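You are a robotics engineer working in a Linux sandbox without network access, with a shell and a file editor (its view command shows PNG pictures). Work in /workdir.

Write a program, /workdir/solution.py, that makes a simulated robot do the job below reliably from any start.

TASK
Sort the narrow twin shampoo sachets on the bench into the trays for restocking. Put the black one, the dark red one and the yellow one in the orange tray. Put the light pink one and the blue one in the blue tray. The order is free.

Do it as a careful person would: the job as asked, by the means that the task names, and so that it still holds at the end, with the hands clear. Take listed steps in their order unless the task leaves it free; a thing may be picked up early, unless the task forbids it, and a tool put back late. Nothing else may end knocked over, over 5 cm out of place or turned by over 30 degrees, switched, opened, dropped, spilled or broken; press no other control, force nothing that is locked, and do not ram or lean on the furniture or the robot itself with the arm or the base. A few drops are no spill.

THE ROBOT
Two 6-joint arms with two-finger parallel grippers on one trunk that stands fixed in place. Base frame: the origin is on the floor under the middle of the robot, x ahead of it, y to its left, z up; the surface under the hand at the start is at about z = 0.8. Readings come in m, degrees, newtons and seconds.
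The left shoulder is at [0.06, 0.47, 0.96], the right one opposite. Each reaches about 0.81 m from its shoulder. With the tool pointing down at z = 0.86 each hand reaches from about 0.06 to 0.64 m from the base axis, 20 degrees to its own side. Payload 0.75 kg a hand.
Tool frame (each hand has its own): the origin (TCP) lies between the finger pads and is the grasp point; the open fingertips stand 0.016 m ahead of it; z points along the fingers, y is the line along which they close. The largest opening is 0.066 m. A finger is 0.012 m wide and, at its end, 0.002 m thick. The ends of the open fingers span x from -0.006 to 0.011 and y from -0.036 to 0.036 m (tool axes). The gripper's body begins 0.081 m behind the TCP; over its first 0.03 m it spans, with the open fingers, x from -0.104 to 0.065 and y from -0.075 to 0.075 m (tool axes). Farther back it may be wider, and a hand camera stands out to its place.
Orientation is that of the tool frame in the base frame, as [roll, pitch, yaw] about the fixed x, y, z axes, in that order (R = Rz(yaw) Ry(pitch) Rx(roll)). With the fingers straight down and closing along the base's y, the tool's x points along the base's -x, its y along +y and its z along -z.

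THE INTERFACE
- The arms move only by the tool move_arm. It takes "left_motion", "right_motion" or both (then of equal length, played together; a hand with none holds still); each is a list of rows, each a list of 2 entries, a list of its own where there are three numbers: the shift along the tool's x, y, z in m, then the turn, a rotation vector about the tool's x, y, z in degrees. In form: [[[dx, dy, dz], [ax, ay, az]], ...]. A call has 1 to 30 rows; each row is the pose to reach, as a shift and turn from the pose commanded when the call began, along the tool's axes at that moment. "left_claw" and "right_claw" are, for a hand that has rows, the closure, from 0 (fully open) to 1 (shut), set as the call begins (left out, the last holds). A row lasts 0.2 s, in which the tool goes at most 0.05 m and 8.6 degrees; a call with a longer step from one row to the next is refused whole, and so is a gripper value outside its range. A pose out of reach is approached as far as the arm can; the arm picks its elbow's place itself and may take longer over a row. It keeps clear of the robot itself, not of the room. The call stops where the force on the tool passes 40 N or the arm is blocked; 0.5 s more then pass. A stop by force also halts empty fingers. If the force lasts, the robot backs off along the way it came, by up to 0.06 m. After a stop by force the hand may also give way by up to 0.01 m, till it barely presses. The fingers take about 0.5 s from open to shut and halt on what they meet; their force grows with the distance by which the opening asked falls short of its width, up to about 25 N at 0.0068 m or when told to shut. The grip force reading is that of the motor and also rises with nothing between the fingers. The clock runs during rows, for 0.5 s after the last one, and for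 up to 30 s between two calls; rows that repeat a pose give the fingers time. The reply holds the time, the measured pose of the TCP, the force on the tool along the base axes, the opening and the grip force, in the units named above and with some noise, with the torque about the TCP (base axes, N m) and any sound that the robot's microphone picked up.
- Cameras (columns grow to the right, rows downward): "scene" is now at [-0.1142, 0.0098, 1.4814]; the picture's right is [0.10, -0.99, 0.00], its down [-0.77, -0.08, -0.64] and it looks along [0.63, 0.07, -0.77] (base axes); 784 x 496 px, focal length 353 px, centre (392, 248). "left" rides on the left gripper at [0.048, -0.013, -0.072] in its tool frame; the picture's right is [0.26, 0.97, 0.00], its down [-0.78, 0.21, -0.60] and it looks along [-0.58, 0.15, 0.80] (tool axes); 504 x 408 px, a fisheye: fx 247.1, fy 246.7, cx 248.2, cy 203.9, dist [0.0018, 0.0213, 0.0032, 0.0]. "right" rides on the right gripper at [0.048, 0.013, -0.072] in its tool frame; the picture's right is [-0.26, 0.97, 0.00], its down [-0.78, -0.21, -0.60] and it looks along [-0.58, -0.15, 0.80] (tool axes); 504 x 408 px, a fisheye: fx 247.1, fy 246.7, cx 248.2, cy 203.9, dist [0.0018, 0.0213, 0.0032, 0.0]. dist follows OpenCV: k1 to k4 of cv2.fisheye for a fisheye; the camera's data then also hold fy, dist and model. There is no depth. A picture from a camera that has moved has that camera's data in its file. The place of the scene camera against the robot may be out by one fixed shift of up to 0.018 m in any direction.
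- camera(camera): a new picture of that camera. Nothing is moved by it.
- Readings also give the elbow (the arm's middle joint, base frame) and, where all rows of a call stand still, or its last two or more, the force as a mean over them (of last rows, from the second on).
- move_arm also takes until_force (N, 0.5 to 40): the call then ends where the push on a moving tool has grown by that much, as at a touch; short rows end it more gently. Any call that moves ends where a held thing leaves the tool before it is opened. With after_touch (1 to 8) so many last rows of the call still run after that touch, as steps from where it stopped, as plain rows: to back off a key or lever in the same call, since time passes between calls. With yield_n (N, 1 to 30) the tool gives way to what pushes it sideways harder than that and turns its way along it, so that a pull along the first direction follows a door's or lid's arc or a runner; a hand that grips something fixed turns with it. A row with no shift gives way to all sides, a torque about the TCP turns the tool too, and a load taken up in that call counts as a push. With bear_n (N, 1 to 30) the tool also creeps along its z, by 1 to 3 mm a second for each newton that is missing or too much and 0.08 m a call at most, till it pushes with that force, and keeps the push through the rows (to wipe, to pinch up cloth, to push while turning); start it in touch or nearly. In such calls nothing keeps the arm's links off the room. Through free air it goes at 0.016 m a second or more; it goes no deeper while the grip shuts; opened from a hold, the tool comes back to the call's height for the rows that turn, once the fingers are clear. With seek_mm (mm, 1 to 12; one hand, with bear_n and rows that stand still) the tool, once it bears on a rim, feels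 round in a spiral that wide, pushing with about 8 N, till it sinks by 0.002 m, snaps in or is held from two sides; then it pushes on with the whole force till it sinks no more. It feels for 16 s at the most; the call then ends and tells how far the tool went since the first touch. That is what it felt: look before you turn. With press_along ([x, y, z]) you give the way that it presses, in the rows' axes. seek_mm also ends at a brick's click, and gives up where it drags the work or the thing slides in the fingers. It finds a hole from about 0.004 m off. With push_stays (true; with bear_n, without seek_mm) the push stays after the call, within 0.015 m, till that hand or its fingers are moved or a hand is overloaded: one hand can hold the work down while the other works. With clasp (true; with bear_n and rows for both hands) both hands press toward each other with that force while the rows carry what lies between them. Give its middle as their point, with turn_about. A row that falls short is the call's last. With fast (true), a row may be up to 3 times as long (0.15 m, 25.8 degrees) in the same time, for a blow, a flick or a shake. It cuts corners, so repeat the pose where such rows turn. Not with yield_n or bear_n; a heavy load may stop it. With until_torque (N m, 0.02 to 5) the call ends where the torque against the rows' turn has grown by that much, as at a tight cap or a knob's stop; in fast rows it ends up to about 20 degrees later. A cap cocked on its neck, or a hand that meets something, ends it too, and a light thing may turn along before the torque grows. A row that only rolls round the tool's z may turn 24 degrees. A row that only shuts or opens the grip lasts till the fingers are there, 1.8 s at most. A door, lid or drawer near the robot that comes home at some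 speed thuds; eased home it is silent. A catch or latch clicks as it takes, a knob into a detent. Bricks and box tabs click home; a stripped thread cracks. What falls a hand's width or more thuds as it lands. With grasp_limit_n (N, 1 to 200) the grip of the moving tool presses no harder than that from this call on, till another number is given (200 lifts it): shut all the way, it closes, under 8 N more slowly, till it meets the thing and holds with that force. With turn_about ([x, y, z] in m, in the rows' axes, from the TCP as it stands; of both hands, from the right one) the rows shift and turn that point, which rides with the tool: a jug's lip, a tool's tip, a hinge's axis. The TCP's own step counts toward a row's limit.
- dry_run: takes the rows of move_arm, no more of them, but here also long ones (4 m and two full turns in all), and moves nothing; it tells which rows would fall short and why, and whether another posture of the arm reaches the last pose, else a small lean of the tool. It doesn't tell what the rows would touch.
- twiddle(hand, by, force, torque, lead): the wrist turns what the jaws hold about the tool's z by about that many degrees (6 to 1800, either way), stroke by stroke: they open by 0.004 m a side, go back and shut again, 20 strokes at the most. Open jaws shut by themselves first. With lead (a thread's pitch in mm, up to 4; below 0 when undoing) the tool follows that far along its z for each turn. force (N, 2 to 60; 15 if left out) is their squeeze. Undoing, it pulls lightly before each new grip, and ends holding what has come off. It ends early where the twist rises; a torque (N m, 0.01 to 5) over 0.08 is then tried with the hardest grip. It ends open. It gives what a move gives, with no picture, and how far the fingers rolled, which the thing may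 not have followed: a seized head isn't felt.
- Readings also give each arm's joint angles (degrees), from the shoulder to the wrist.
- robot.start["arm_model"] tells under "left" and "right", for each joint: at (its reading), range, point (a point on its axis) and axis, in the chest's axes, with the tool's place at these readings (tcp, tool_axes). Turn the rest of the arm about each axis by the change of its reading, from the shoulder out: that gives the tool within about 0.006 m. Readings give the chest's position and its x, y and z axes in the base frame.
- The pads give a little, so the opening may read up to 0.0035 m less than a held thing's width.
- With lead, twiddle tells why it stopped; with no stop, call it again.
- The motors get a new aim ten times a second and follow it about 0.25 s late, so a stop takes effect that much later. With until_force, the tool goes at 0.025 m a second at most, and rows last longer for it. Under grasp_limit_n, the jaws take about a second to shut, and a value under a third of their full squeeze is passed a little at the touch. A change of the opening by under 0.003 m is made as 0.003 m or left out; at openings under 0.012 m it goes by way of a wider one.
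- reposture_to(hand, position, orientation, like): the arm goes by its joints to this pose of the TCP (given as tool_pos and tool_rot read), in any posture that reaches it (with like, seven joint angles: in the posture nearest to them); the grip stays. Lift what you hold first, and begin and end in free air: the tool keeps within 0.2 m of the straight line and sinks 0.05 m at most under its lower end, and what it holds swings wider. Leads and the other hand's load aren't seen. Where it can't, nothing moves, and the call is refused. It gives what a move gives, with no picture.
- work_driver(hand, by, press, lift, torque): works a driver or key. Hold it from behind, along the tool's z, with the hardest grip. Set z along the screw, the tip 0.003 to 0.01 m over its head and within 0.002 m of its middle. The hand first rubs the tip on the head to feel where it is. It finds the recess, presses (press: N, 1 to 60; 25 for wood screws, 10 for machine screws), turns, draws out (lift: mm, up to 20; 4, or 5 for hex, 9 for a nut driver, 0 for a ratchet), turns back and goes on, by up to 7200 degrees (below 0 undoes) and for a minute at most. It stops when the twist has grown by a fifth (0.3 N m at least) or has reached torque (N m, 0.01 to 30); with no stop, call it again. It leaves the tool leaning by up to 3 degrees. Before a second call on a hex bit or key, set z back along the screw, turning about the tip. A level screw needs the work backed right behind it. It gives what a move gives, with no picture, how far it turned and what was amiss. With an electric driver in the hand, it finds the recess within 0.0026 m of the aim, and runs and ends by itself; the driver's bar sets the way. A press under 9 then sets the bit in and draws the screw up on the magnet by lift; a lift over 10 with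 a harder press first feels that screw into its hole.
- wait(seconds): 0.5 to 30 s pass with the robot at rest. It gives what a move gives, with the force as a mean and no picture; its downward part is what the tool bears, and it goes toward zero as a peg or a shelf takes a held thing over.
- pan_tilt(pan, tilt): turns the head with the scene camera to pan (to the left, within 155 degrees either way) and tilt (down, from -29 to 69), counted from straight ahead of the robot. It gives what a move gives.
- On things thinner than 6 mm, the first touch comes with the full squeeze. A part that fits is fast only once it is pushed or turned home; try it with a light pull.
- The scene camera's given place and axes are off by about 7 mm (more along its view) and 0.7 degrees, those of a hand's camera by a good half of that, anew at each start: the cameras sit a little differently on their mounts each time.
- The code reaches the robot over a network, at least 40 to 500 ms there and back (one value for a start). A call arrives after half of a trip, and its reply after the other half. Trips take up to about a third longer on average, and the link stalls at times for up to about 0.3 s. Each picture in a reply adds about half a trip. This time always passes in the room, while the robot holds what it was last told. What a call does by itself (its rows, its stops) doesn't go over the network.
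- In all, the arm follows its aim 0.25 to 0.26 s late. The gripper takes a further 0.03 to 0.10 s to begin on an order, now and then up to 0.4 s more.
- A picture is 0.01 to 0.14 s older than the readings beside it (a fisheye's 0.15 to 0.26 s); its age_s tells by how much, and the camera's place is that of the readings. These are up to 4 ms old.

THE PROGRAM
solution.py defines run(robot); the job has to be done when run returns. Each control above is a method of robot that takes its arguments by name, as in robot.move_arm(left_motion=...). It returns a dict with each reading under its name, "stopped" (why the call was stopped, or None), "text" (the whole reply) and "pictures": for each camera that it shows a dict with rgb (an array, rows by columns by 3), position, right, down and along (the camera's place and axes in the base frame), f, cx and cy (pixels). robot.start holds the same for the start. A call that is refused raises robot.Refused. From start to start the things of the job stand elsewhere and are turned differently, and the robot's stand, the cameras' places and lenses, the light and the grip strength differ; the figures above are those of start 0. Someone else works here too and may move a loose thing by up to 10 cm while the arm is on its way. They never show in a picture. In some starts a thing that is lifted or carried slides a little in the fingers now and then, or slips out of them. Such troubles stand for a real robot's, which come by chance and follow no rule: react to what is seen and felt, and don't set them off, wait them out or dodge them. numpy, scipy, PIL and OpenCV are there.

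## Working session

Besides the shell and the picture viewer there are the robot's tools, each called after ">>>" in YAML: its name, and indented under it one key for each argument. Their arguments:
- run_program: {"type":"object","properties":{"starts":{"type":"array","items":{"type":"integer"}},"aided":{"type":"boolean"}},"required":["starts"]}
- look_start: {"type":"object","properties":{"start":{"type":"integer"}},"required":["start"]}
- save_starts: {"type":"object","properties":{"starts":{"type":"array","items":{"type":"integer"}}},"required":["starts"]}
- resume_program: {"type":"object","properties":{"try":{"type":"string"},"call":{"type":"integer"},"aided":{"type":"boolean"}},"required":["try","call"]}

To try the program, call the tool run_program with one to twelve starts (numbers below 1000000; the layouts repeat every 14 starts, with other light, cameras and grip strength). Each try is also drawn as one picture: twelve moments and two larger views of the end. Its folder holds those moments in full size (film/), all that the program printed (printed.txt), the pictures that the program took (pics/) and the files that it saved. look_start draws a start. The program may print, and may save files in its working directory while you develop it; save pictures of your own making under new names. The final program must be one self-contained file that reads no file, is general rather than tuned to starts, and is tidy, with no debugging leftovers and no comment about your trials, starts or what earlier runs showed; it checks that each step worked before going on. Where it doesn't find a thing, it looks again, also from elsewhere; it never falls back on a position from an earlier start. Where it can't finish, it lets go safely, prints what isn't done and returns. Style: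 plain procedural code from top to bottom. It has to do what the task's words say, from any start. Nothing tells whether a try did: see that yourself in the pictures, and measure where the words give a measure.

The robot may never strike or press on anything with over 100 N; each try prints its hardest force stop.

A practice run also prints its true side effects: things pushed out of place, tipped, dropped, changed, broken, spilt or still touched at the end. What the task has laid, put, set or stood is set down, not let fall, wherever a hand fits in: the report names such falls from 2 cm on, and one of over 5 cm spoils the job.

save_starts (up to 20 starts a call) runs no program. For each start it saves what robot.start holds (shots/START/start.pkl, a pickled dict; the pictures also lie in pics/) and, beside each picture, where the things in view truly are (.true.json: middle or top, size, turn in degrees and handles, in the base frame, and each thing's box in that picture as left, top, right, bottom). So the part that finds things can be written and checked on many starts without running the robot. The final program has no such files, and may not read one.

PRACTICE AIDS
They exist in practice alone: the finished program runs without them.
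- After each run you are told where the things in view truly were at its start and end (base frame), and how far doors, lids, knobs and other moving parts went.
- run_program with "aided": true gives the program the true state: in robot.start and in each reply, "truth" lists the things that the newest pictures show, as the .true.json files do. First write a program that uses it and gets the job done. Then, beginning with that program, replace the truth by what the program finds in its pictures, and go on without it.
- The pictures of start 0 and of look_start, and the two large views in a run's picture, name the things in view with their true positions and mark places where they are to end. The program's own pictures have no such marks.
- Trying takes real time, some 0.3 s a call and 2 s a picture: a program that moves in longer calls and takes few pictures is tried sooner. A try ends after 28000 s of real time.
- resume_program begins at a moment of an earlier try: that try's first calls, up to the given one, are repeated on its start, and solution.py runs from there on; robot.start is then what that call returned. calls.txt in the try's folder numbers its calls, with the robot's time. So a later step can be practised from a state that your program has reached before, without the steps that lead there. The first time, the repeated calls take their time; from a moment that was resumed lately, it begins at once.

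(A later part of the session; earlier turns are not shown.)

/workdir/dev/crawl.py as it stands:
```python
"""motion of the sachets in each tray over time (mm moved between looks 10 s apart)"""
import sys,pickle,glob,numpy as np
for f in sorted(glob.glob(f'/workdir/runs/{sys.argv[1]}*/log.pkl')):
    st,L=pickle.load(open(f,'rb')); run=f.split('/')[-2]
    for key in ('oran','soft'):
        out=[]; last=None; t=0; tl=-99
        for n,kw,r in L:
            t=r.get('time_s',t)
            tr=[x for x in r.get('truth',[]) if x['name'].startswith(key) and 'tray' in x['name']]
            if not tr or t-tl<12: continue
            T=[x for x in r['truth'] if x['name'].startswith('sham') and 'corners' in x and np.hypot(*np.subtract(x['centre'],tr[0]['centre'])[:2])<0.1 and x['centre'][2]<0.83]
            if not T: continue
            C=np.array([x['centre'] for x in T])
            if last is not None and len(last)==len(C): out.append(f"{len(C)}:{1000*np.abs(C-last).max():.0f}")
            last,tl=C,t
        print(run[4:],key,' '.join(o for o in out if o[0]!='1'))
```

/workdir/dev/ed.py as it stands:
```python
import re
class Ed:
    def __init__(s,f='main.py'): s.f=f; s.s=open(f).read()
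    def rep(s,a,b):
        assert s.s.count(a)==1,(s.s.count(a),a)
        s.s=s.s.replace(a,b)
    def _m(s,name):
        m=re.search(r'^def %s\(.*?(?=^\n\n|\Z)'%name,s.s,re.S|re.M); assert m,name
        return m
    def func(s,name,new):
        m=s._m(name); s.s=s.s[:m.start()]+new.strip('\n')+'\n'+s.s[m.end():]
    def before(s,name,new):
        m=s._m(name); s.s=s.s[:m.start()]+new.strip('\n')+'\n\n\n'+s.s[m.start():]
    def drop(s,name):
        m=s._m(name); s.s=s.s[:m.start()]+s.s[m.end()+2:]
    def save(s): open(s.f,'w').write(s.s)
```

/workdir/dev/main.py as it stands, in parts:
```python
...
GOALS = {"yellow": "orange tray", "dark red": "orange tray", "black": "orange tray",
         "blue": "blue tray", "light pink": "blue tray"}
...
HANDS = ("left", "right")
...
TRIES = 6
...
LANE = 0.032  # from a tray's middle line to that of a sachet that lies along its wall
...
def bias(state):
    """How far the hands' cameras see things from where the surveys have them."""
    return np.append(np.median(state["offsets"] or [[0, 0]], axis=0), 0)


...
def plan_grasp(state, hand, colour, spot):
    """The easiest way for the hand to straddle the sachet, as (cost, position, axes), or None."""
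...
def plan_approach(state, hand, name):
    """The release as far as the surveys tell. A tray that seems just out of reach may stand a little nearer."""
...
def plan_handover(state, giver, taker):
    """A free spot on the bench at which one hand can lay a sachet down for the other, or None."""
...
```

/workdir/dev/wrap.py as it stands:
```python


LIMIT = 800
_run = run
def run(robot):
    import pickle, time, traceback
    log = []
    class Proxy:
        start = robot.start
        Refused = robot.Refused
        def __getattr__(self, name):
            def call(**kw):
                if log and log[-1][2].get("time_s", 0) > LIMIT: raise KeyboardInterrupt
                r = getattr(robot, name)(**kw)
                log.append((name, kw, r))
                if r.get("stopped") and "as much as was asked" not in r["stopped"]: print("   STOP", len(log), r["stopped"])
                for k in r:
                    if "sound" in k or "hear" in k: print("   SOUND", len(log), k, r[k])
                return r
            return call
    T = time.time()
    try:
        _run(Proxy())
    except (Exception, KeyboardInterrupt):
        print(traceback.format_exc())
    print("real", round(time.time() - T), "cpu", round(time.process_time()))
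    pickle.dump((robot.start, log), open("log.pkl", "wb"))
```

```bash
cd /workdir/dev; cat > /tmp/ed3.py <<'EOF'
from ed import Ed
e=Ed()
e.rep('''        cost = 500 * (LANE - across) + 100 * abs(along) + 0.3 * abs(askew) + 1500 * max(0, 0.003 - slack)
''','''        cost = (np.interp(across, [-0.02, 0.02, LANE], [40, 4, 0]) + 100 * abs(along) + 0.4 * abs(askew)
                + 1500 * max(0, 0.003 - slack))
''')
e.rep("for rise in (0, 0.006, 0.012, 0.02, 0.03):","for rise in (0, 0.005, 0.01, 0.015, 0.02, 0.03):")
e.save()
EOF
PYTHONPATH=. python /tmp/ed3.py; python t24.py; cat main.py wrap.py > ../solution.py
```

```text
 0.60  0.17   97 l c   8 z 0.833 u   8 v -20 lean  -3/  4 sk   0 roll  -54 room  7  |  c   7 z 0.841 u   0 v  32 lean -10/ 15 sk   0 roll  -56 room 14 0.4s
 0.61  0.17  -73 l c   8 z 0.833 u -16 v -20 lean  -4/  4 sk   0 roll  -44 room  7  |  c   6 z 0.841 u  -0 v  32 lean -13/ 13 sk   0 roll  -46 room 12 0.4s
 0.60  0.11   90 l c  18 z 0.845 u  16 v -20 lean  -7/ 10 sk   0 roll  -57 room  6  |  c   9 z 0.843 u   0 v  32 lean -14/ 23 sk   0 roll  -58 room 12 0.7s
 0.65  0.17   15 l c  20 z 0.851 u  -8 v -20 lean -13/ 11 sk  -0 roll   41 room  7  |  c   8 z 0.843 u  -0 v  32 lean -21/ 20 sk   0 roll   44 room 11 0.7s
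 0.59  0.04 -161 l c  24 z 0.857 u   8 v -20 lean -11/ 17 sk   0 roll   58 room  7  |  c  13 z 0.844 u  -0 v  24 lean -17/ 28 sk   0 roll   59 room  7 1.6s
 0.62  0.15 -150 l c  18 z 0.845 u  16 v -20 lean  -6/ 10 sk   0 roll   60 room  6  |  c   9 z 0.843 u  -0 v  32 lean -13/ 23 sk   0 roll   61 room 13 0.7s
 0.62  0.12  176 l c  16 z 0.845 u   8 v -20 lean -15/  7 sk   0 roll   27 room  7  |  c   7 z 0.841 u  -0 v  32 lean -22/ 13 sk   0 roll   30 room 10 0.5s
 0.56 -0.11  165 r c   8 z 0.833 u   8 v -20 lean  -3/  4 sk   0 roll  -50 room  7  |  c   6 z 0.841 u   0 v  32 lean -11/ 14 sk   0 roll  -53 room 13 0.7s
 0.59  0.06  -83 l c  22 z 0.851 u -16 v -20 lean -13/ 13 sk   0 roll  -45 room  6  |  c  10 z 0.843 u  -8 v  32 lean -20/ 22 sk   0 roll  -48 room  8 1.6s
 0.53  0.08  -90 l c   6 z 0.831 u -16 v -24 lean  -0/  0 sk   0 roll  -50 room  7  |  c   6 z 0.840 u   0 v  32 lean  -9/ 12 sk   0 roll  -52 room 11 1.0s
 0.64  0.18 -116 l c  19 z 0.845 u  -0 v -20 lean  -0/ 13 sk   0 roll  -89 room  5  |  c  10 z 0.843 u  -0 v  32 lean  -0/ 28 sk   0 roll  -89 room 15 0.7s
 0.57  0.16   -7 l c   5 z 0.831 u  -8 v -24 lean  -1/  0 sk   0 roll   23 room  7  |  c   4 z 0.838 u   0 v  28 lean  -8/  4 sk   0 roll   27 room  9 0.3s
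 0.58 -0.05    3 r c  20 z 0.850 u -16 v -20 lean -14/ 10 sk  -0 roll  -36 room  7  |  c   8 z 0.843 u   0 v  32 lean -24/ 19 sk   0 roll  -38 room 11 1.5s
 0.48 -0.08  -85 r c   5 z 0.831 u   0 v -24 lean   0/  0 sk   0 roll   51 room  7  |  c   4 z 0.838 u   0 v  28 lean  -3/  4 sk   0 roll   54 room  9 0.7s
 0.66 -0.13  171 r c  24 z 0.856 u  16 v -20 lean -18/ 14 sk   0 roll  -38 room  7  |  c  12 z 0.843 u  16 v  32 lean -25/ 22 sk   0 roll  -41 room  6 1.0s
 0.53 -0.04 -170 r c  12 z 0.838 u  16 v -20 lean  -8/  5 sk   0 roll  -32 room  8  |  c   6 z 0.841 u   0 v  32 lean -17/ 12 sk   0 roll  -35 room 10 1.0s
 0.66 -0.20   48 r c  14 z 0.839 u -16 v -20 lean -13/  5 sk   0 roll   22 room  6  |  c   7 z 0.842 u   0 v  32 lean -22/ 17 sk   0 roll   20 room 14 0.5s
 0.58 -0.08   21 r c   7 z 0.833 u -16 v -24 lean -13/ -3 sk   0 roll  -17 room  8  |  c   6 z 0.841 u  -0 v  32 lean -21/ 13 sk   0 roll  -13 room 11 0.8s
 0.66 -0.08   14 r c  19 z 0.834 u -16 v -20 lean -31/  4 sk   0 roll  -24 room  1  |  c  19 z 0.841 u -16 v  24 lean  34/ 14 sk   0 roll  158 room  7 1.4s
 0.60 -0.35   -7 r c   4 z 0.831 u  -0 v -24 lean   0/  0 sk   0 roll  -17 room  7  |  c   3 z 0.836 u   0 v  24 lean   0/  0 sk   0 roll  -22 room  9 0.3s
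 0.63 -0.18 -177 r c  10 z 0.833 u  16 v -20 lean  -9/  4 sk   0 roll  -23 room  6  |  c   6 z 0.842 u  -0 v  32 lean -18/ 15 sk   0 roll  -22 room 13 0.4s
 0.67 -0.17   91 r c  26 z 0.857 u -16 v -20 lean  -9/ 19 sk  -0 roll   65 room  7  |  c  14 z 0.844 u  -8 v  24 lean -13/ 30 sk  -0 roll   66 room  8 1.2s
 0.59 -0.07  -14 r c  21 z 0.851 u -16 v -20 lean -10/ 12 sk   0 roll  -51 room  8  |  c   9 z 0.844 u  -0 v  32 lean -18/ 24 sk   0 roll  -53 room  8 1.5s
 0.61 -0.07  -96 r c  25 z 0.857 u  16 v -20 lean -15/ 16 sk  -0 roll   48 room  7  |  c  14 z 0.844 u  16 v  24 lean -20/ 24 sk  -0 roll   50 room  8 1.6s
 0.64  0.00    0 l c  47 z 0.868 u -16 v -32 lean -30/ 23 sk   0 roll   38 room -1  |  c  76 z 0.864 u -16 v   8 lean -35/ 30 sk   0 roll   40 room  7 2.8s
 0.64  0.00   40 r c  47 z 0.847 u -16 v -20 lean -43/ -0 sk   0 roll   -1 room  6  |  c  46 z 0.847 u -16 v  20 lean -44/  2 sk   0 roll    3 room  5 3.7s
 0.64  0.00   90 l c  46 z 0.869 u  16 v -32 lean  24/ 28 sk   0 roll  130 room -0  |  c  82 z 0.865 u  16 v   8 lean -29/ 38 sk   0 roll  -52 room  7 2.8s
 0.64  0.00  130 l c  42 z 0.842 u  16 v -20 lean -41/  1 sk   0 roll  -18 room  3  |  c  53 z 0.854 u  16 v  20 lean -44/ 10 sk   0 roll  -13 room  7 2.9s
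 0.66  0.10    0 l c  27 z 0.856 u -16 v -20 lean -24/ 14 sk   0 roll   31 room  6  |  c  15 z 0.848 u -16 v  28 lean -29/ 20 sk   0 roll   34 room  7 1.1s
 0.66  0.10   40 l c  30 z 0.869 u   0 v -24 lean  -9/ 26 sk  -0 roll   71 room  7  |  c  29 z 0.845 u -16 v  16 lean -11/ 37 sk   0 roll   73 room  7 1.7s
 0.66  0.10   90 l c  30 z 0.869 u  -0 v -24 lean -15/ 24 sk   0 roll  -57 room  7  |  c  22 z 0.845 u  16 v  16 lean -18/ 32 sk   0 roll  -60 room  7 1.6s
 0.66  0.10  130 l c  14 z 0.833 u  16 v -16 lean -27/  3 sk   0 roll  -23 room  7  |  c  12 z 0.846 u  16 v  32 lean -31/ 12 sk   0 roll  -21 room  9 0.8s
```

```bash
cd /workdir/dev; cat > /tmp/ed4.py <<'EOF'
from ed import Ed
e=Ed()
e.func('plan_job','''
def plan_job(state, colour, releases):
    """The best way to move the sachet on, as (cost, hand, spot for a handover or None), or None."""
    grasps = {hand: plan_grasp(state, hand, colour, state["sachets"][colour] + bias(state)) for hand in HANDS}
    options = []
    for giver, taker in product(HANDS, HANDS):
        release = releases.get((taker, GOALS[colour]))
        if grasps[giver] is None or release is None:
            continue
        cost = grasps[giver][0] + release[0]
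        if giver == taker:
            options.append((cost, giver, None))
        elif (spot := plan_handover(state, giver, taker)) is not None:
            options.append((cost + 50, giver, spot))
    return min(options, key=lambda option: option[0], default=None)
''')
e.rep('''        jobs = [(job[0] + 20 * tries[colour], colour, *job[1:]) for colour in state["sachets"]
                if tries[colour] < TRIES and (job := plan_job(state, colour)) is not None]
''','''        releases = {(hand, name): plan_approach(state, hand, name) for hand in HANDS for name in state["trays"]
                    if name in map(GOALS.get, state["sachets"])}
        jobs = [(job[0] + 20 * tries[colour], colour, *job[1:]) for colour in state["sachets"]
                if tries[colour] < TRIES and (job := plan_job(state, colour, releases)) is not None]
''')
e.save()
EOF
PYTHONPATH=. python /tmp/ed4.py; cat main.py wrap.py > ../solution.py; python -c "import main"
```

```text
(no output)
```

>>> run_program:
  starts: [18,20,22,16,13,21]
  aided: true

```text
start 18: the program ran to its end; ended at 302 s after 208 calls; force stops 0; side effects: none; picture: runs/016_start18/film.png
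truly, at the start (base frame, m): shampoo twin sachet middle [0.437, -0.152, 0.808], turned 174.0 degrees; softener tray middle [0.656, -0.197, 0.83], turned 48.0 degrees; shampoo twin sachet middle [0.388, 0.229, 0.809], turned 16.0 degrees; orange powder tray middle [0.587, 0.044, 0.83], turned -161.0 degrees; shampoo twin sachet middle [0.31, -0.249, 0.808], turned 47.0 degrees; shampoo twin sachet middle [0.267, -0.034, 0.809], turned 101.0 degrees; shampoo twin sachet middle [0.513, 0.249, 0.808], turned -98.0 degrees; kitchen scale tare button middle [0.514, -0.49, 0.819], slid to -0.0 (shut 0.0, open 0.002); kitchen scale middle [0.6, -0.435, 0.809], turned -90.0 degrees
truly, at the end (base frame, m): shampoo twin sachet middle [0.689, -0.219, 0.809]; softener tray middle [0.656, -0.197, 0.83], turned 48.0 degrees; shampoo twin sachet middle [0.594, 0.009, 0.822]; orange powder tray middle [0.587, 0.044, 0.83], turned -161.0 degrees; shampoo twin sachet middle [0.636, -0.198, 0.809]; shampoo twin sachet middle [0.567, 0.019, 0.817]; shampoo twin sachet middle [0.569, 0.074, 0.81]; kitchen scale tare button middle [0.514, -0.49, 0.819], slid to -0.0 (shut 0.0, open 0.002)
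truly, parts that move: kitchen scale tare button slides from 0 (shut) to 2 (open) mm: -0 at the start, -0 to -0 on the way, -0 at the end; spray bottle trigger turns from 0 (shut) to 20 (open) degrees: -0 at the start, -0 to -0 on the way, -0 at the end; left bench drawer slides from 0 (shut) to 330 (open) mm: 0 at the start, 0 to 0 on the way, 0 at the end; middle bench drawer slides from 0 (shut) to 330 (open) mm: -0 at the start, -0 to -0 on the way, -0 at the end
   0.  -0.1] 0.95
  blue: at the touch z 0.8172, off 0.0041 0.0009, tilt [ 0.6 -0.7]
    pinch 0.0054 [-0.0014 -0.0001  0.    ] 0.0046 2.0
  tray [ 0.6519 -0.1999 52.3074]
  close [ 0.6571 -0.2039 52.3567]
  release 6.7 [ 0.6802 -0.2222  0.8411] [-0.0014 -0.0014 -0.0007] [23. 10.] 2.3
  in tray {'yellow': 0.0, 'dark red': 0.01, 'black': 0.0, 'blue': 0.5, 'light pink': 0.73, 'back': 0.09}
survey 0 {'orange tray': [0.601, 0.03, 18.752], 'blue tray': [0.675, -0.218, 228.249], 'yellow': [0.517, 0.236, 172.92], 'dark red': [0.395, 0.216, 106.044], 'black': [0.265, -0.049, 10.663]} {}
('yellow', 'left', None) 116.0
    tilt [-2.3 -5.4  8.   0.  -0.1  0.3] 0.89
  yellow: at the touch z 0.8180, off 0.0035 -0.0018, tilt [ 0.5 -5.9]
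   STOP 105 stopped in row 1 (left hand): the held thing left the tool; the commanded pose is now the measured one
    pinch 0.0052 [-0.0001  0.0009  0.0004] 0.0043 0.9
  tray [5.884000e-01 2.450000e-02 1.945017e+02]
  close [ 0.5862  0.0326 15.8347]
  release 28.1 [0.5712 0.0617 0.8675] [ 0.0001  0.0014 -0.0033] [ 18. -15.] 1.7
  in tray {'yellow': 0.87, 'dark red': 0.0, 'black': 0.0, 'blue': 0.0, 'light pink': 0.0, 'back': 0.0}
survey 0 {'orange tray': [0.601, 0.03, 198.674], 'blue tray': [0.676, -0.218, 228.241], 'dark red': [0.395, 0.216, 106.215], 'black': [0.265, -0.049, 11.046]} {}
('black', 'left', None) 181.6
    tilt [-0.4  1.7  2.8  0.3  0.1 -0.8] 0.95
  black: at the touch z 0.8173, off 0.0094 -0.0061, tilt [-1.3 -5.7]
    pinch 0.0039 [ 0.0013  0.0012 -0.0005] 0.0046 1.9
  tray [5.816000e-01 2.880000e-02 1.953079e+02]
  close [5.793000e-01 2.950000e-02 1.965217e+02]
  release 13.6 [0.5673 0.0026 0.844 ] [ 0.0007 -0.0001  0.0016] [ 23. -21.] 1.6
  in tray {'yellow': 0.61, 'dark red': 0.01, 'black': 0.22, 'blue': 0.0, 'light pink': 0.0, 'back': 0.28}
survey 0 {'orange tray': [0.601, 0.03, 18.708], 'blue tray': [0.676, -0.218, 228.247], 'dark red': [0.394, 0.216, 106.243]} {}
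('dark red', 'left', None) 248.0
    tilt [ 1.   0.2  0.6 -0.1  0.4 -0.8] 0.98
  dark red: at the touch z 0.8156, off 0.0026 0.0019, tilt [-0.6 -5. ]
    pinch 0.0057 [-0.0004  0.0009  0.0001] 0.0043 2.4
  tray [ 0.5835  0.0273 14.8174]
  close [ 0.5828  0.03   15.0776]
  release 12.8 [0.5796 0.0061 0.8494] [-0.0004  0.0001 -0.0006] [ 26. -23.] 2.0
  in tray {'yellow': 0.6, 'dark red': 0.92, 'black': 0.22, 'blue': 0.0, 'light pink': 0.0, 'back': 0.26}
survey 0 {'orange tray': [0.601, 0.03, 18.739], 'blue tray': [0.676, -0.218, 228.213]} {}
real 661 cpu 49

start 20: the program ran to its end; ended at 357 s after 202 calls; force stops 1, the hardest at 40 N; side effects: none; picture: runs/016_start20/film.png
truly, at the start (base frame, m): shampoo twin sachet middle [0.289, -0.119, 0.808], turned 53.0 degrees; softener tray middle [0.66, -0.076, 0.83], turned 14.0 degrees; shampoo twin sachet middle [0.286, 0.233, 0.809], turned -152.0 degrees; orange powder tray middle [0.618, 0.123, 0.83], turned 176.0 degrees; shampoo twin sachet middle [0.393, -0.307, 0.808], turned 63.0 degrees; shampoo twin sachet middle [0.411, 0.105, 0.809], turned 22.0 degrees; shampoo twin sachet middle [0.465, 0.357, 0.808], turned 103.0 degrees
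truly, at the end (base frame, m): shampoo twin sachet middle [0.642, -0.02, 0.823]; softener tray middle [0.66, -0.076, 0.83], turned 14.0 degrees; shampoo twin sachet middle [0.622, 0.084, 0.808]; orange powder tray middle [0.618, 0.123, 0.83], turned 176.0 degrees; shampoo twin sachet middle [0.645, -0.1, 0.808]; shampoo twin sachet middle [0.622, 0.077, 0.817]; shampoo twin sachet middle [0.606, 0.138, 0.809]; kitchen scale tare button middle [0.514, -0.39, 0.819], slid to -0.0 (shut 0.0, open 0.002)
truly, parts that move: kitchen scale tare button slides from 0 (shut) to 2 (open) mm: -0 at the start, -0 to -0 on the way, -0 at the end; right bench drawer slides from 0 (shut) to 330 (open) mm: 0 at the start, 0 to 0 on the way, 0 at the end; spray bottle trigger turns from 0 (shut) to 20 (open) degrees: -0 at the start, -0 to -0 on the way, -0 at the end
.265], 'black': [0.422, 0.12, 113.644], 'blue': [0.295, -0.107, 143.91], 'light pink': [0.399, -0.298, 153.28]} {}
('black', 'left', None) 128.8
    tilt [ 0.3 -0.1  1.6  0.   0.2 -0.6] 0.94
  black: at the touch z 0.8149, off 0.0038 0.0014, tilt [ 2.1 -3.3]
    pinch 0.0065 [-0.0025 -0.0002  0.0002] 0.0044 1.7
  tray [6.145000e-01 1.238000e-01 1.773553e+02]
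  close [6.141000e-01 1.175000e-01 1.764327e+02]
  release 7.1 [0.6119 0.0885 0.8466] [-0.003   0.0007 -0.0007] [ 23. -16.] 0.9
  in tray {'yellow': 0.82, 'dark red': 0.32, 'black': 0.36, 'blue': 0.0, 'light pink': 0.0, 'back': 0.41}
survey 0 {'orange tray': [0.638, 0.137, 175.54], 'blue tray': [0.683, -0.066, 14.244], 'blue': [0.295, -0.107, 143.902], 'light pink': [0.399, -0.298, 153.43]} {}
('light pink', 'right', None) 185.4
    tilt [ 0.9 -1.4 -1.3 -0.1 -0.1 -0.3] 0.97
  light pink: at the touch z 0.8166, off 0.0036 0.0032, tilt [ 0.1 -1.6]
    pinch 0.0042 [-0.0009  0.0011  0.0016] 0.0039 0.0
  tray [ 0.6644 -0.081  13.7478]
  close [ 0.662  -0.0801 14.7834]
  release 20.7 [ 0.6432 -0.1021  0.8336] [-0.0043 -0.0052 -0.0003] [28. 11.] 2.8
  in tray {'yellow': 0.0, 'dark red': 0.0, 'black': 0.0, 'blue': 0.09, 'light pink': 0.6, 'back': 0.0}
survey 0 {'orange tray': [0.638, 0.137, 175.537], 'blue tray': [0.683, -0.066, 14.279], 'blue': [0.295, -0.107, 143.847]} {}
('blue', 'right', None) 254.3
    tilt [-0.2 -0.9  0.7 -0.  -0.3 -0.1] 0.96
  blue: at the touch z 0.8173, off 0.0015 -0.0004, tilt [-0.8 -1.9]
    pinch 0.0042 [-0.0004 -0.0014 -0.0004] 0.0048 2.8
  tray [ 0.6608 -0.0803 13.7263]
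  close [ 0.6615 -0.0817 14.0014]
  release 13.9 [ 0.6309 -0.059   0.841 ] [-0.0006  0.0012  0.0025] [29. 21.] 2.0
   STOP 182 stopped in row 3 (right hand): the force on the tool passed its limit at 40 N (the readings are from after the stop); the commanded pose is now the measured one
  in tray {'yellow': 0.0, 'dark red': 0.07, 'black': 0.01, 'blue': 0.1, 'light pink': 0.59, 'back': 0.01}
survey 0 {'orange tray': [0.638, 0.137, 175.42], 'blue tray': [0.683, -0.066, 14.222]} {}
survey 25 {'orange tray': [0.637, 0.136, 175.565], 'blue tray': [0.681, -0.067, 13.913]} {}
survey -25 {'orange tray': [0.637, 0.136, 176.242], 'blue tray': [0.683, -0.065, 14.437]} {}
survey left {'orange tray': [0.62, 0.134, 177.586], 'blue tray': [0.683, -0.065, 14.437]} {}
survey right {'orange tray': [0.62, 0.134, 177.586], 'blue tray': [0.657, -0.08, 15.304]} {}
Not done: the blue sachet isn't seen in the blue tray.
real 761 cpu 67

start 22: the program ran to its end; ended at 345 s after 242 calls; force stops 0; side effects: none; picture: runs/016_start22/film.png
truly, at the start (base frame, m): shampoo twin sachet middle [0.395, -0.091, 0.808], turned 90.0 degrees; softener tray middle [0.627, -0.177, 0.83], turned -177.0 degrees; shampoo twin sachet middle [0.288, 0.203, 0.809], turned -90.0 degrees; orange powder tray middle [0.591, 0.058, 0.83], turned -83.0 degrees; shampoo twin sachet middle [0.33, -0.21, 0.808], turned -62.0 degrees; shampoo twin sachet middle [0.351, 0.008, 0.809], turned -101.0 degrees; shampoo twin sachet middle [0.527, 0.389, 0.808], turned -171.0 degrees; kitchen scale middle [0.6, -0.385, 0.809], turned -90.0 degrees
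truly, at the end (base frame, m): shampoo twin sachet middle [0.616, -0.204, 0.809]; softener tray middle [0.627, -0.177, 0.83], turned -177.0 degrees; shampoo twin sachet middle [0.546, 0.074, 0.808]; orange powder tray middle [0.588, 0.06, 0.83], turned -83.0 degrees; shampoo twin sachet middle [0.626, -0.148, 0.809]; shampoo twin sachet middle [0.619, 0.046, 0.808]; shampoo twin sachet middle [0.62, 0.055, 0.816]; kitchen scale tare button middle [0.514, -0.44, 0.819], slid to -0.0 (shut 0.0, open 0.002)
truly, parts that move: kitchen scale tare button slides from 0 (shut) to 2 (open) mm: -0 at the start, -0 to -0 on the way, -0 at the end; spray bottle trigger turns from 0 (shut) to 20 (open) degrees: -0 at the start, -0 to -0 on the way, -0 at the end; left bench drawer slides from 0 (shut) to 330 (open) mm: 0 at the start, 0 to 0 on the way, 0 at the end; middle bench drawer slides from 0 (shut) to 330 (open) mm: -0 at the start, -0 to -0 on the way, -0 at the end
lt [-4.   1.8  6.6  0.1  0.1 -0.4] 0.97
  dark red: at the touch z 0.8173, off 0.0072 -0.0054, tilt [-3.9 -2. ]
    pinch 0.0059 [-0.0012  0.0018  0.0002] 0.0043 1.1
  tray [5.84500e-01 5.73000e-02 9.65043e+01]
  close [5.89700e-01 5.12000e-02 9.79875e+01]
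  release 18.5 [0.5652 0.0723 0.8447] [-0.0028  0.003  -0.0036] [10. -8.] 1.7
  in tray {'yellow': 0.0, 'dark red': 0.37, 'black': 0.0, 'blue': 0.0, 'light pink': 0.0, 'back': 0.0}
survey 0 {'orange tray': [0.627, 0.067, 98.098], 'blue tray': [0.669, -0.177, 2.628], 'yellow': [0.56, 0.403, 100.519], 'black': [0.374, 0.014, 170.717]} {}
('black', 'left', None) 185.2
    tilt [-0.4 -2.2  3.3  0.   0.1 -0.1] 0.83
  black: at the touch z 0.8152, off 0.0046 -0.0036, tilt [-2.1 -3.3]
    pinch 0.0061 [0.0009 0.0013 0.    ] 0.0043 1.3
  tray [5.85500e-01 5.07000e-02 9.72309e+01]
  close [5.84600e-01 4.30000e-02 9.52109e+01]
  release 8.7 [0.611  0.0536 0.8432] [-0.0002 -0.0009  0.0021] [ 25. -19.] 2.3
  in tray {'yellow': 0.0, 'dark red': 0.52, 'black': 0.05, 'blue': 0.0, 'light pink': 0.0, 'back': 0.31}
survey 0 {'orange tray': [0.626, 0.067, 97.865], 'blue tray': [0.669, -0.177, 2.921], 'yellow': [0.561, 0.403, 100.341]} {}
('yellow', 'left', None) 243.4
    tilt [-0.1  1.1  2.2 -0.1  0.2 -0.1] 0.98
  yellow: at the touch z 0.8166, off 0.0019 0.0035, tilt [-2.4 -2.2]
    pinch 0.0058 [-0.0004 -0.0008  0.    ] 0.0046 4.3
   STOP 181 stopped in row 4 (left hand): the held thing left the tool; the commanded pose is now the measured one
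  tray [5.85300e-01 5.43000e-02 9.73522e+01]
    holds? 0.1 0.68
  close [5.84300e-01 5.31000e-02 9.63079e+01]
  release 8.5 [0.6114 0.0599 0.848 ] [-0.0011  0.0009 -0.0042] [ 24. -18.] 0.1
  in tray {'yellow': 0.0, 'dark red': 0.52, 'black': 0.07, 'blue': 0.0, 'light pink': 0.0, 'back': 0.3}
survey 0 {'orange tray': [0.627, 0.067, 97.835], 'blue tray': [0.669, -0.177, 2.463], 'yellow': [0.559, 0.462, 90.589]} {}
('yellow', 'left', None) 295.4
    tilt [-0.1 -0.2  0.6 -0.1  0.  -0.3] 0.94
  yellow: at the touch z 0.8167, off 0.0010 0.0039, tilt [-2.4 -2.5]
    pinch 0.0057 [-0.0003  0.      0.0003] 0.004 1.6
  tray [5.84500e-01 5.28000e-02 9.71459e+01]
  close [5.82600e-01 5.37000e-02 9.68654e+01]
  release 8.5 [0.6099 0.0591 0.848 ] [-0.0014 -0.001  -0.0013] [ 23. -17.] 1.4
  in tray {'yellow': 0.83, 'dark red': 0.44, 'black': 0.0, 'blue': 0.0, 'light pink': 0.0, 'back': 0.0}
survey 0 {'orange tray': [0.627, 0.067, 97.881], 'blue tray': [0.669, -0.177, 2.861]} {}
real 712 cpu 56

start 16: the program ran to its end; ended at 444 s after 295 calls; force stops 0; side effects: none; picture: runs/016_start16/film.png
truly, at the start (base frame, m): shampoo twin sachet middle [0.309, -0.113, 0.808], turned 135.0 degrees; softener tray middle [0.661, -0.132, 0.83], turned 171.0 degrees; shampoo twin sachet middle [0.378, 0.204, 0.809], turned -42.0 degrees; orange powder tray middle [0.604, 0.111, 0.83], turned 90.0 degrees; shampoo twin sachet middle [0.433, -0.256, 0.808], turned 56.0 degrees; shampoo twin sachet middle [0.45, -0.111, 0.809], turned 3.0 degrees; shampoo twin sachet middle [0.555, 0.411, 0.808], turned 68.0 degrees
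truly, at the end (base frame, m): shampoo twin sachet middle [0.653, -0.157, 0.809]; softener tray middle [0.661, -0.132, 0.83], turned 171.0 degrees; shampoo twin sachet middle [0.638, 0.129, 0.808]; orange powder tray middle [0.604, 0.111, 0.83], turned 90.0 degrees; shampoo twin sachet middle [0.643, -0.101, 0.809]; shampoo twin sachet middle [0.631, 0.111, 0.815]; shampoo twin sachet middle [0.565, 0.134, 0.811]
truly, parts that move: left bench drawer slides from 0 (shut) to 330 (open) mm: 0 at the start, 0 to 0 on the way, 0 at the end; middle bench drawer slides from 0 (shut) to 330 (open) mm: -0 at the start, -0 to -0 on the way, -0 at the end; kitchen scale tare button slides from 0 (shut) to 2 (open) mm: -0 at the start, -0 to -0 on the way, -0 at the end; spray bottle trigger turns from 0 (shut) to 20 (open) degrees: -0 at the start, -0 to -0 on the way, -0 at the end
light pink': 0.0, 'back': 0.18}
survey 0 {'orange tray': [0.613, 0.125, 91.19], 'blue tray': [0.676, -0.122, 351.45], 'black': [0.457, -0.101, 94.566], 'light pink': [0.436, -0.246, 146.228]} {}
('light pink', 'right', None) 173.9
    tilt [ 0.1 -0.2  0.5  0.1  0.1  0.4] 0.94
  light pink: at the touch z 0.8157, off 0.0041 0.0037, tilt [-0.1  2.1]
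    pinch 0.0044 [-0.0019 -0.0007  0.0015] 0.003 2.3
  tray [ 6.61800e-01 -1.26100e-01  1.72661e+02]
  close None
  release 13.3 [ 0.6405 -0.0953  0.843 ] [ 0.0003 -0.0012 -0.0029] [27. 18.] 2.7
  in tray {'yellow': 0.0, 'dark red': 0.0, 'black': 0.14, 'blue': 0.59, 'light pink': 0.0, 'back': 0.87}
survey 0 {'orange tray': [0.613, 0.125, 91.156], 'blue tray': [0.676, -0.122, 171.487], 'black': [0.457, -0.101, 94.722]} {}
('black', 'left', None) 240.5
    tilt [ 1.7 -0.6  5.   0.1 -0.  -0.1] 0.84
survey 0 {'orange tray': [0.613, 0.125, 91.199], 'blue tray': [0.676, -0.122, 171.506], 'black': [0.457, -0.101, 94.885]} {}
('black', 'right', array([3.30000000e-01, 3.00000000e-02, 6.16405326e+01])) 295.0
    tilt [-0.2  0.4  0.7 -0.1  0.   0.3] 0.96
  black: at the touch z 0.8154, off 0.0036 -0.0041, tilt [0.  2.5]
    pinch 0.0062 [-0.0005 -0.0007  0.0004] 0.0043 1.5
survey 0 {'orange tray': [0.613, 0.125, 91.148], 'blue tray': [0.676, -0.122, 171.506], 'black': [0.319, 0.036, 63.895]} {}
('black', 'left', None) 335.7
    tilt [-2.   0.9  2.2  0.1  0.2 -0.6] 0.94
  black: at the touch z 0.8165, off -0.0023 -0.0077, tilt [-0.8 -3.3]
    pinch 0.0042 [-0.0004  0.0009  0.0003] 0.0042 0.9
  tray [ 0.5987  0.1164 88.7424]
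    holds? 0.0 0.36
  close [ 0.6017  0.1035 89.2718]
  release 8.2 [0.6299 0.1206 0.8478] [-0.0014  0.0017 -0.0025] [ 21. -13.] 0.1
  in tray {'yellow': 0.36, 'dark red': 0.62, 'black': 0.0, 'blue': 0.0, 'light pink': 0.1, 'back': 0.01}
survey 0 {'orange tray': [0.613, 0.125, 91.166], 'blue tray': [0.676, -0.122, 171.468], 'black': [0.362, 0.101, 169.272]} {}
('black', 'left', None) 395.1
    tilt [ 0.4  0.2  2.   0.   0.2 -0.5] 0.96
  black: at the touch z 0.8155, off 0.0028 -0.0012, tilt [-0.7 -2.8]
    pinch 0.0056 [-0.0006  0.0011  0.    ] 0.0034 2.3
  tray [ 0.5995  0.1151 88.4786]
  close [ 0.603   0.1091 90.3074]
  release 8.5 [0.6307 0.1141 0.848 ] [-0.0034  0.001  -0.0029] [ 22. -13.] 2.4
  in tray {'yellow': 0.37, 'dark red': 0.2, 'black': 0.1, 'blue': 0.0, 'light pink': 0.0, 'back': 0.4}
survey 0 {'orange tray': [0.613, 0.125, 91.126], 'blue tray': [0.676, -0.122, 171.442]} {}
real 897 cpu 68

start 13: the program ran to its end; ended at 373 s after 209 calls; force stops 1, the hardest at 40 N; side effects: none; picture: runs/016_start13/film.png
truly, at the start (base frame, m): shampoo twin sachet middle [0.39, -0.101, 0.808], turned -87.0 degrees; softener tray middle [0.594, -0.107, 0.83], turned 162.0 degrees; shampoo twin sachet middle [0.261, 0.225, 0.809], turned -6.0 degrees; orange powder tray middle [0.667, 0.218, 0.83], turned -163.0 degrees; shampoo twin sachet middle [0.247, -0.192, 0.808], turned 152.0 degrees; shampoo twin sachet middle [0.371, 0.047, 0.809], turned 74.0 degrees; shampoo twin sachet middle [0.543, 0.417, 0.808], turned 67.0 degrees; kitchen scale tare button middle [0.514, -0.39, 0.819], slid to -0.0 (shut 0.0, open 0.002); kitchen scale middle [0.6, -0.335, 0.809], turned -90.0 degrees
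truly, at the end (base frame, m): shampoo twin sachet middle [0.578, -0.135, 0.808]; softener tray middle [0.594, -0.107, 0.83], turned 162.0 degrees; shampoo twin sachet middle [0.678, 0.189, 0.823]; orange powder tray middle [0.667, 0.218, 0.83], turned -163.0 degrees; shampoo twin sachet middle [0.609, -0.078, 0.809]; shampoo twin sachet middle [0.664, 0.191, 0.816]; shampoo twin sachet middle [0.636, 0.237, 0.809]; kitchen scale tare button middle [0.514, -0.39, 0.819], slid to -0.0 (shut 0.0, open 0.002)
truly, parts that move: kitchen scale tare button slides from 0 (shut) to 2 (open) mm: -0 at the start, -0 to -0 on the way, -0 at the end; spray bottle trigger turns from 0 (shut) to 20 (open) degrees: -0 at the start, -0 to -0 on the way, -0 at the end; middle bench drawer slides from 0 (shut) to 330 (open) mm: -0 at the start, -0 to -0 on the way, -0 at the end
 15.748], 'blue tray': [0.588, -0.119, 161.621], 'yellow': [0.544, 0.408, 157.817], 'dark red': [0.261, 0.215, 82.761], 'black': [0.363, 0.04, 163.613]} {}
('yellow', 'left', None) 134.2
    tilt [ 2.1  1.4 -3.4  0.3 -0.1 -0.1] 0.9
  yellow: at the touch z 0.8168, off 0.0071 0.0023, tilt [2.1 1.5]
    pinch 0.0047 [-0.0025 -0.0001 -0.0003] 0.0042 1.7
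  tray [ 0.6647  0.2238 19.7116]
  close [ 0.6704  0.2223 19.4154]
  release 19.5 [0.6347 0.2327 0.8448] [-0.0018  0.0004 -0.0012] [13. -5.] 1.8
  in tray {'yellow': 0.73, 'dark red': 0.0, 'black': 0.0, 'blue': 0.0, 'light pink': 0.0, 'back': 0.0}
survey 0 {'orange tray': [0.669, 0.205, 15.688], 'blue tray': [0.588, -0.119, 161.67], 'dark red': [0.261, 0.215, 82.75], 'black': [0.363, 0.04, 163.84]} {}
('black', 'left', None) 214.8
    tilt [-1.1  0.1  1.8  0.1  0.1  0.1] 0.95
  black: at the touch z 0.8158, off 0.0049 -0.0007, tilt [1.3 0.7]
    pinch 0.0057 [-0.0007  0.0022 -0.0004] 0.0045 1.7
  tray [ 0.6626  0.2234 19.9612]
  close [ 0.6648  0.217  20.0729]
  release 8.1 [0.6753 0.1909 0.8427] [-0.0044  0.0008 -0.0014] [ 25. -11.] 0.2
  in tray {'yellow': 0.68, 'dark red': 0.02, 'black': 0.12, 'blue': 0.0, 'light pink': 0.0, 'back': 0.15}
survey 0 {'orange tray': [0.67, 0.205, 15.675], 'blue tray': [0.588, -0.119, 161.663], 'dark red': [0.261, 0.215, 82.842]} {}
('dark red', 'left', None) 273.3
    tilt [ 0.6 -0.2 -1.   0.1 -0.   0.1] 0.96
  dark red: at the touch z 0.8156, off 0.0054 0.0036, tilt [1.9 1. ]
    pinch 0.0068 [-0.0019  0.0011  0.0003] 0.0045 2.6
  tray [ 0.6646  0.223  19.8296]
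  close [ 0.6666  0.2174 20.2313]
  release 8.3 [0.6773 0.1915 0.8428] [-0.0025  0.0011 -0.0015] [ 27. -12.] 1.9
   STOP 189 stopped in row 4 (left hand): the force on the tool passed its limit at 40 N (the readings are from after the stop); the commanded pose is now the measured one
  in tray {'yellow': 0.69, 'dark red': 0.78, 'black': 0.04, 'blue': 0.0, 'light pink': 0.0, 'back': 0.04}
survey 0 {'orange tray': [0.669, 0.205, 195.697], 'blue tray': [0.588, -0.119, 161.679]} {}
survey 25 {'orange tray': [0.665, 0.207, 15.856], 'blue tray': [0.584, -0.115, 161.506]} {}
survey -25 {'orange tray': [0.673, 0.203, 195.754], 'blue tray': [0.592, -0.123, 161.716]} {}
survey left {'orange tray': [0.668, 0.235, 19.212], 'blue tray': [0.592, -0.123, 161.716]} {}
survey right {'orange tray': [0.668, 0.235, 19.212], 'blue tray': [0.585, -0.103, 164.535]} {}
Not done: the black sachet isn't seen in the orange tray.
real 765 cpu 58

start 21: the program ran to its end; ended at 347 s after 200 calls; force stops 0; side effects: none; picture: runs/016_start21/film.png
truly, at the start (base frame, m): shampoo twin sachet middle [0.418, -0.375, 0.808], turned -164.0 degrees; softener tray middle [0.596, -0.349, 0.83], turned -7.0 degrees; shampoo twin sachet middle [0.351, 0.157, 0.809], turned -7.0 degrees; orange powder tray middle [0.561, -0.107, 0.83], turned 165.0 degrees; shampoo twin sachet middle [0.294, -0.345, 0.808], turned -102.0 degrees; shampoo twin sachet middle [0.251, -0.087, 0.809], turned -147.0 degrees; shampoo twin sachet middle [0.554, 0.139, 0.808], turned 59.0 degrees; kitchen scale middle [0.6, -0.535, 0.809], turned -90.0 degrees
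truly, at the end (base frame, m): shampoo twin sachet middle [0.597, -0.323, 0.809]; softener tray middle [0.596, -0.349, 0.83], turned -7.0 degrees; shampoo twin sachet middle [0.57, -0.081, 0.808]; orange powder tray middle [0.561, -0.107, 0.83], turned 165.0 degrees; shampoo twin sachet middle [0.598, -0.369, 0.808]; shampoo twin sachet middle [0.551, -0.129, 0.809]; shampoo twin sachet middle [0.58, -0.073, 0.82]; kitchen scale tare button middle [0.514, -0.59, 0.819], slid to -0.0 (shut 0.0, open 0.002)
truly, parts that move: kitchen scale tare button slides from 0 (shut) to 2 (open) mm: -0 at the start, -0 to -0 on the way, -0 at the end; spray bottle trigger turns from 0 (shut) to 20 (open) degrees: -0 at the start, -0 to -0 on the way, -0 at the end; left bench drawer slides from 0 (shut) to 330 (open) mm: 0 at the start, 0 to 0 on the way, 0 at the end; middle bench drawer slides from 0 (shut) to 330 (open) mm: -0 at the start, -0 to -0 on the way, -0 at the end
-0.3457 172.7235]
  release 3.3 [ 0.5984 -0.322   0.836 ] [-0.0021 -0.0003 -0.0026] [0. 0.] 0.9
  in tray {'yellow': 0.0, 'dark red': 0.0, 'black': 0.01, 'blue': 0.62, 'light pink': 0.85, 'back': 0.1}
survey 0 {'orange tray': [0.591, -0.116, 164.606], 'blue tray': [0.632, -0.372, 173.119], 'yellow': [0.574, 0.14, 150.397], 'dark red': [0.366, 0.155, 83.382], 'black': [0.262, -0.093, 124.127]} {}
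('black', 'right', None) 131.2
    tilt [-0.7 -0.1  3.  -0.3  0.1  0.4] 0.96
  black: at the touch z 0.8178, off -0.0009 0.0060, tilt [-4.3  3. ]
    pinch 0.0038 [-0.0002 -0.0011  0.    ] 0.0056 5.4
  tray [ 5.561000e-01 -9.810000e-02  1.657284e+02]
  close [ 5.561000e-01 -9.860000e-02  1.648311e+02]
  release 5.5 [ 0.5415 -0.1197  0.8311] [-0.0006 -0.     -0.0025] [0. 0.] 1.1
  in tray {'yellow': 0.0, 'dark red': 0.07, 'black': 0.35, 'blue': 0.0, 'light pink': 0.0, 'back': 0.41}
survey 0 {'orange tray': [0.591, -0.116, 164.696], 'blue tray': [0.632, -0.373, 173.243], 'yellow': [0.574, 0.14, 150.576], 'dark red': [0.366, 0.155, 83.043]} {}
('dark red', 'right', None) 195.5
    tilt [ 0.9  1.6 -4.1 -0.   0.2  0.1] 0.94
  dark red: at the touch z 0.8208, off 0.0077 0.0020, tilt [-2.4  2.9]
    pinch 0.0052 [-0.0021  0.001   0.    ] 0.0042 3.7
   STOP 133 stopped in row 3 (right hand): the held thing left the tool; the commanded pose is now the measured one
  tray [ 5.571000e-01 -9.310000e-02  1.652211e+02]
  close [ 5.980000e-01 -1.065000e-01  1.652909e+02]
  release 6.5 [ 0.5692 -0.0688  0.8412] [ 0.0014 -0.0009 -0.0036] [14. 11.] 2.5
  in tray {'yellow': 0.0, 'dark red': 0.76, 'black': 0.35, 'blue': 0.0, 'light pink': 0.0, 'back': 0.42}
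survey 0 {'orange tray': [0.591, -0.116, 164.735], 'blue tray': [0.632, -0.372, 172.901], 'yellow': [0.574, 0.14, 150.203]} {}
('yellow', 'left', None) 264.6
    tilt [-0.5 -1.1  1.5  0.1  0.  -0.2] 0.96
  yellow: at the touch z 0.8170, off 0.0057 -0.0009, tilt [ 0.2 -1.2]
    pinch 0.0062 [-0.0004  0.0019  0.0002] 0.0047 3.0
   STOP 174 stopped in row 6 (left hand): the held thing left the tool; the commanded pose is now the measured one
  tray [ 5.534000e-01 -1.137000e-01  1.625228e+02]
  close [ 5.640000e-01 -1.098000e-01  1.646223e+02]
  release 58.1 [ 0.539  -0.0639  0.8775] [ 0.0013 -0.0013  0.0015] [ 29. -32.] 0.4
  in tray {'yellow': 0.38, 'dark red': 0.16, 'black': 0.14, 'blue': 0.0, 'light pink': 0.0, 'back': 0.27}
survey 0 {'orange tray': [0.591, -0.116, 164.86], 'blue tray': [0.632, -0.372, 172.879]} {}
real 715 cpu 46
```

```bash
cd /workdir/dev; python crawl.py 016; python rel.py 016; python land.py 016 | grep -v name
```

```text
start13 oran 2:0 2:0 2:0 3:2 3:0 3:0
start13 soft 2:0 2:0 2:0 2:0 2:0 2:0 2:0 2:0 2:0 2:0 2:0 2:0 2:0 2:0 2:0 2:0 2:0 2:0
start16 oran 2:0 2:0 2:0 2:0 2:0 2:0 2:0 2:0 2:0 2:0 2:0 2:0 2:0 2:0 2:0 2:0 2:0 2:0 2:0 2:0 2:0 2:0 2:0
start16 soft 2:0 2:0 2:0 2:0 2:0 2:0 2:0 2:0 2:0 2:0 2:0 2:0 2:0 2:0 2:0 2:0
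start18 oran 2:0 2:0 2:0 2:2
start18 soft 2:0 2:0 2:0 2:0 2:0 2:0 2:0 2:0 2:0 2:0 2:0 2:0 2:0 2:0
start20 oran 2:0 2:0 2:0 3:0 3:0 3:0 3:0 3:0 3:0 3:0 3:0 3:0 3:0 3:0 3:0
start20 soft 2:0 2:0
start21 oran 2:0 2:0 2:0 2:0 3:0
start21 soft 2:0 2:0 2:0 2:0 2:0 2:0 2:0 2:0 2:0 2:0 2:0 2:0 2:0 2:0 2:0 2:0 2:0
start22 oran 2:0 2:0 2:0
start22 soft 2:0 2:0 2:0 2:0 2:0 2:0 2:0 2:0 2:0 2:0 2:0 2:0 2:0 2:0 2:0 2:0
start13 68 n 2        tcp 44 held z33 [55. 33. 15. 22.] [37. 47.] pile top 13 off 61 after ['48@8', '47@9']
start13 150 n 2 TANGLE tcp 41 held z23 [25. 25. 14. 23.] [26. 66.] pile top 17 off 48 after ['18@17', '48@9']
start13 187 n 3 TANGLE tcp 41 held z32 [40. 33.  8. 22.] [36. 36.] pile top 31 off 11 after ['48@23', '32@16', '48@9']
start16 68 n 2        tcp 43 held z41 [42. 18. 19. 62.] [34. 44.] pile top 25 off 68 after ['47@9', '44@11']
start16 144 n 2        tcp 40 held z30 [60. 18. 10. 47.] [26. 39.] pile top 17 off 61 after ['46@9', '48@9']
start16 250 n 2        tcp 45 held z11 [ 8.  7. 23. 14.] [44. 48.] pile top 16 off 73 after ['47@9', '44@11']
start16 284 n 3        tcp 45 held z37 [23. 18. 49. 49.] [26. 27.] pile top 25 off 68 after ['48@8', '43@15', '44@11']
start18 69 n 2        tcp 40 held z33 [45. 52. 11. 19.] [15. 47.] pile top 17 off 53 after ['47@9', '45@9']
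start18 157 n 2        tcp 46 held z31 [47. 11. 18. 53.] [36. 43.] pile top 25 off 37 after ['43@21', '40@10']
start18 196 n 3        tcp 49 held z43 [55. 38. 39. 38.] [13. 49.] pile top 57 off 24 after ['47@22', '43@17', '39@10']
start20 70 n 2        tcp 42 held z43 [63. 43.  6. 29.] [27. 45.] pile top 18 off 49 after ['48@9', '48@9']
start20 105 n 3        tcp 46 held z41 [56. 66. 23. 29.] [23. 24.] pile top 18 off 50 after ['48@8', '38@17', '48@9']
start20 178 n 2 TANGLE tcp 43 held z32 [60. 55. 11. 14.] [35. 44.] pile top 14 off 51 after ['33@23', '48@8']
start21 67 n 2        tcp 33 held z28 [ 7. 21. 46. 23.] [26. 29.] pile top 15 off 42 after ['48@9', '48@8']
start21 145 n 2 TANGLE tcp 38 held z30 [16. 59. 68.  6.] [27. 28.] pile top 15 off 60 after ['33@8', '43@9']
start21 188 n 3 TANGLE tcp 79 held z68 [107. 114.  23.  30.] [15. 20.] pile top 15 off 59 after ['33@8', '43@9', '43@20']
start22 72 n 2        tcp 40 held z32 [57. 20. 11. 28.] [32. 44.] pile top 17 off 51 after ['46@9', '47@9']
start22 155 n 2        tcp 45 held z27 [44. 11.  9. 22.] [25. 44.] pile top 16 off 76 after ['40@8', '42@8']
start22 194 n 2        tcp 44 held z8 [6. 6. 6. 6.] [42. 43.] pile top 16 off 79 after ['40@8', '42@8']
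start22 230 n 3        tcp 47 held z34 [56. 15. 13. 49.] [37. 50.] pile top 16 off 17 after ['40@8', '43@8', '48@16']
start13 31 r soft n 1 lean [6. 9.] tcp [-13. -23.] held [ 3. -0.] rest [ 7. -8.]
start13 68 r soft n 2 lean [15. 20.] tcp [-2. 27.] held [6. 2.] rest [7. 6.]
start13 114 l oran n 1 lean [8. 8.] tcp [-28. -24.] held [1. 1.] rest [3. 4.]
start13 150 l oran n 2 lean [19. 17.] tcp [-4. 26.] held [-9. -6.] rest [-6. -0.]
start13 187 l oran n 3 lean [19. 18.] tcp [ 0. 27.] held [ 1. -1.] rest [2. 4.]
start16 30 l oran n 1 lean [ 4. 11.] tcp [-18. -24.] held [-1. -1.] rest [ -5. -15.]
start16 68 l oran n 2 lean [10. 22.] tcp [-19.  25.] held [-1.  4.] rest [ -4. -64.]
start16 105 r soft n 1 lean [20. 13.] tcp [-16. -24.] held [ 9. -2.] rest [12. -2.]
start16 144 r soft n 2 lean [25. 20.] tcp [-26.  32.] held [3. 0.] rest [ 22. -58.]
start16 250 l oran n 2 lean [10. 23.] tcp [-11.  24.] held [-12. -64.] rest [-12. -64.]
start16 284 l oran n 3 lean [11. 23.] tcp [-4. 23.] held [2. 3.] rest [4. 4.]
start18 32 r soft n 1 lean [13.  5.] tcp [-22. -17.] held [ 8. -1.] rest [7. 3.]
start18 69 r soft n 2 lean [22. 10.] tcp [-5. 35.] held [6. 1.] rest [10.  5.]
start18 118 l oran n 1 lean [17. 16.] tcp [ -9. -23.] held [ 6. -9.] rest [ 1. 27.]
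start18 157 l oran n 2 lean [19. 26.] tcp [-31.  33.] held [ 12. -22.] rest [  6. -17.]
start18 196 l oran n 3 lean [20. 28.] tcp [-20.  33.] held [14. -4.] rest [15.  2.]
start20 31 l oran n 1 lean [14.  4.] tcp [-19. -22.] held [ 1. -2.] rest [6. 8.]
start20 70 l oran n 2 lean [25. 11.] tcp [ 3. 37.] held [-0. -5.] rest [4. 2.]
start20 105 l oran n 3 lean [23. 10.] tcp [-7. 34.] held [ 7. -0.] rest [14. 11.]
start20 142 r soft n 1 lean [30.  5.] tcp [-28. -25.] held [1. 2.] rest [8. 6.]
start20 178 r soft n 2 lean [33. 15.] tcp [-24.  25.] held [2. 6.] rest [20. 34.]
start21 29 r soft n 1 lean [ 4. -2.] tcp [  6. -21.] held [-1. -5.] rest [-2.  2.]
start21 67 r soft n 2 lean [ 4. -1.] tcp [-3. 27.] held [ 5. -4.] rest [ 1. -1.]
start21 104 r oran n 1 lean [5. 2.] tcp [-16. -17.] held [11. -7.] rest [12. -6.]
start21 145 r oran n 2 lean [14. 14.] tcp [-0. 39.] held [ 5. -3.] rest [ -4. -62.]
start21 188 l oran n 3 lean [35. 22.] tcp [-31. -35.] held [12.  2.] rest [40. -3.]
start22 33 r soft n 1 lean [8. 6.] tcp [-15. -26.] held [ 3. -3.] rest [ 3. -0.]
start22 72 r soft n 2 lean [16. 17.] tcp [-2. 23.] held [1. 0.] rest [-10. -49.]
start22 113 l oran n 1 lean [10. 13.] tcp [-18. -24.] held [-5. -1.] rest [ -1. -16.]
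start22 155 l oran n 2 lean [20. 25.] tcp [10. 22.] held [5. 6.] rest [-29. -62.]
start22 194 l oran n 2 lean [19. 24.] tcp [ 2. 22.] held [17.  7.] rest [-21. -62.]
start22 230 l oran n 3 lean [20. 23.] tcp [ 4. 20.] held [-3.  3.] rest [ 4. 11.]
```

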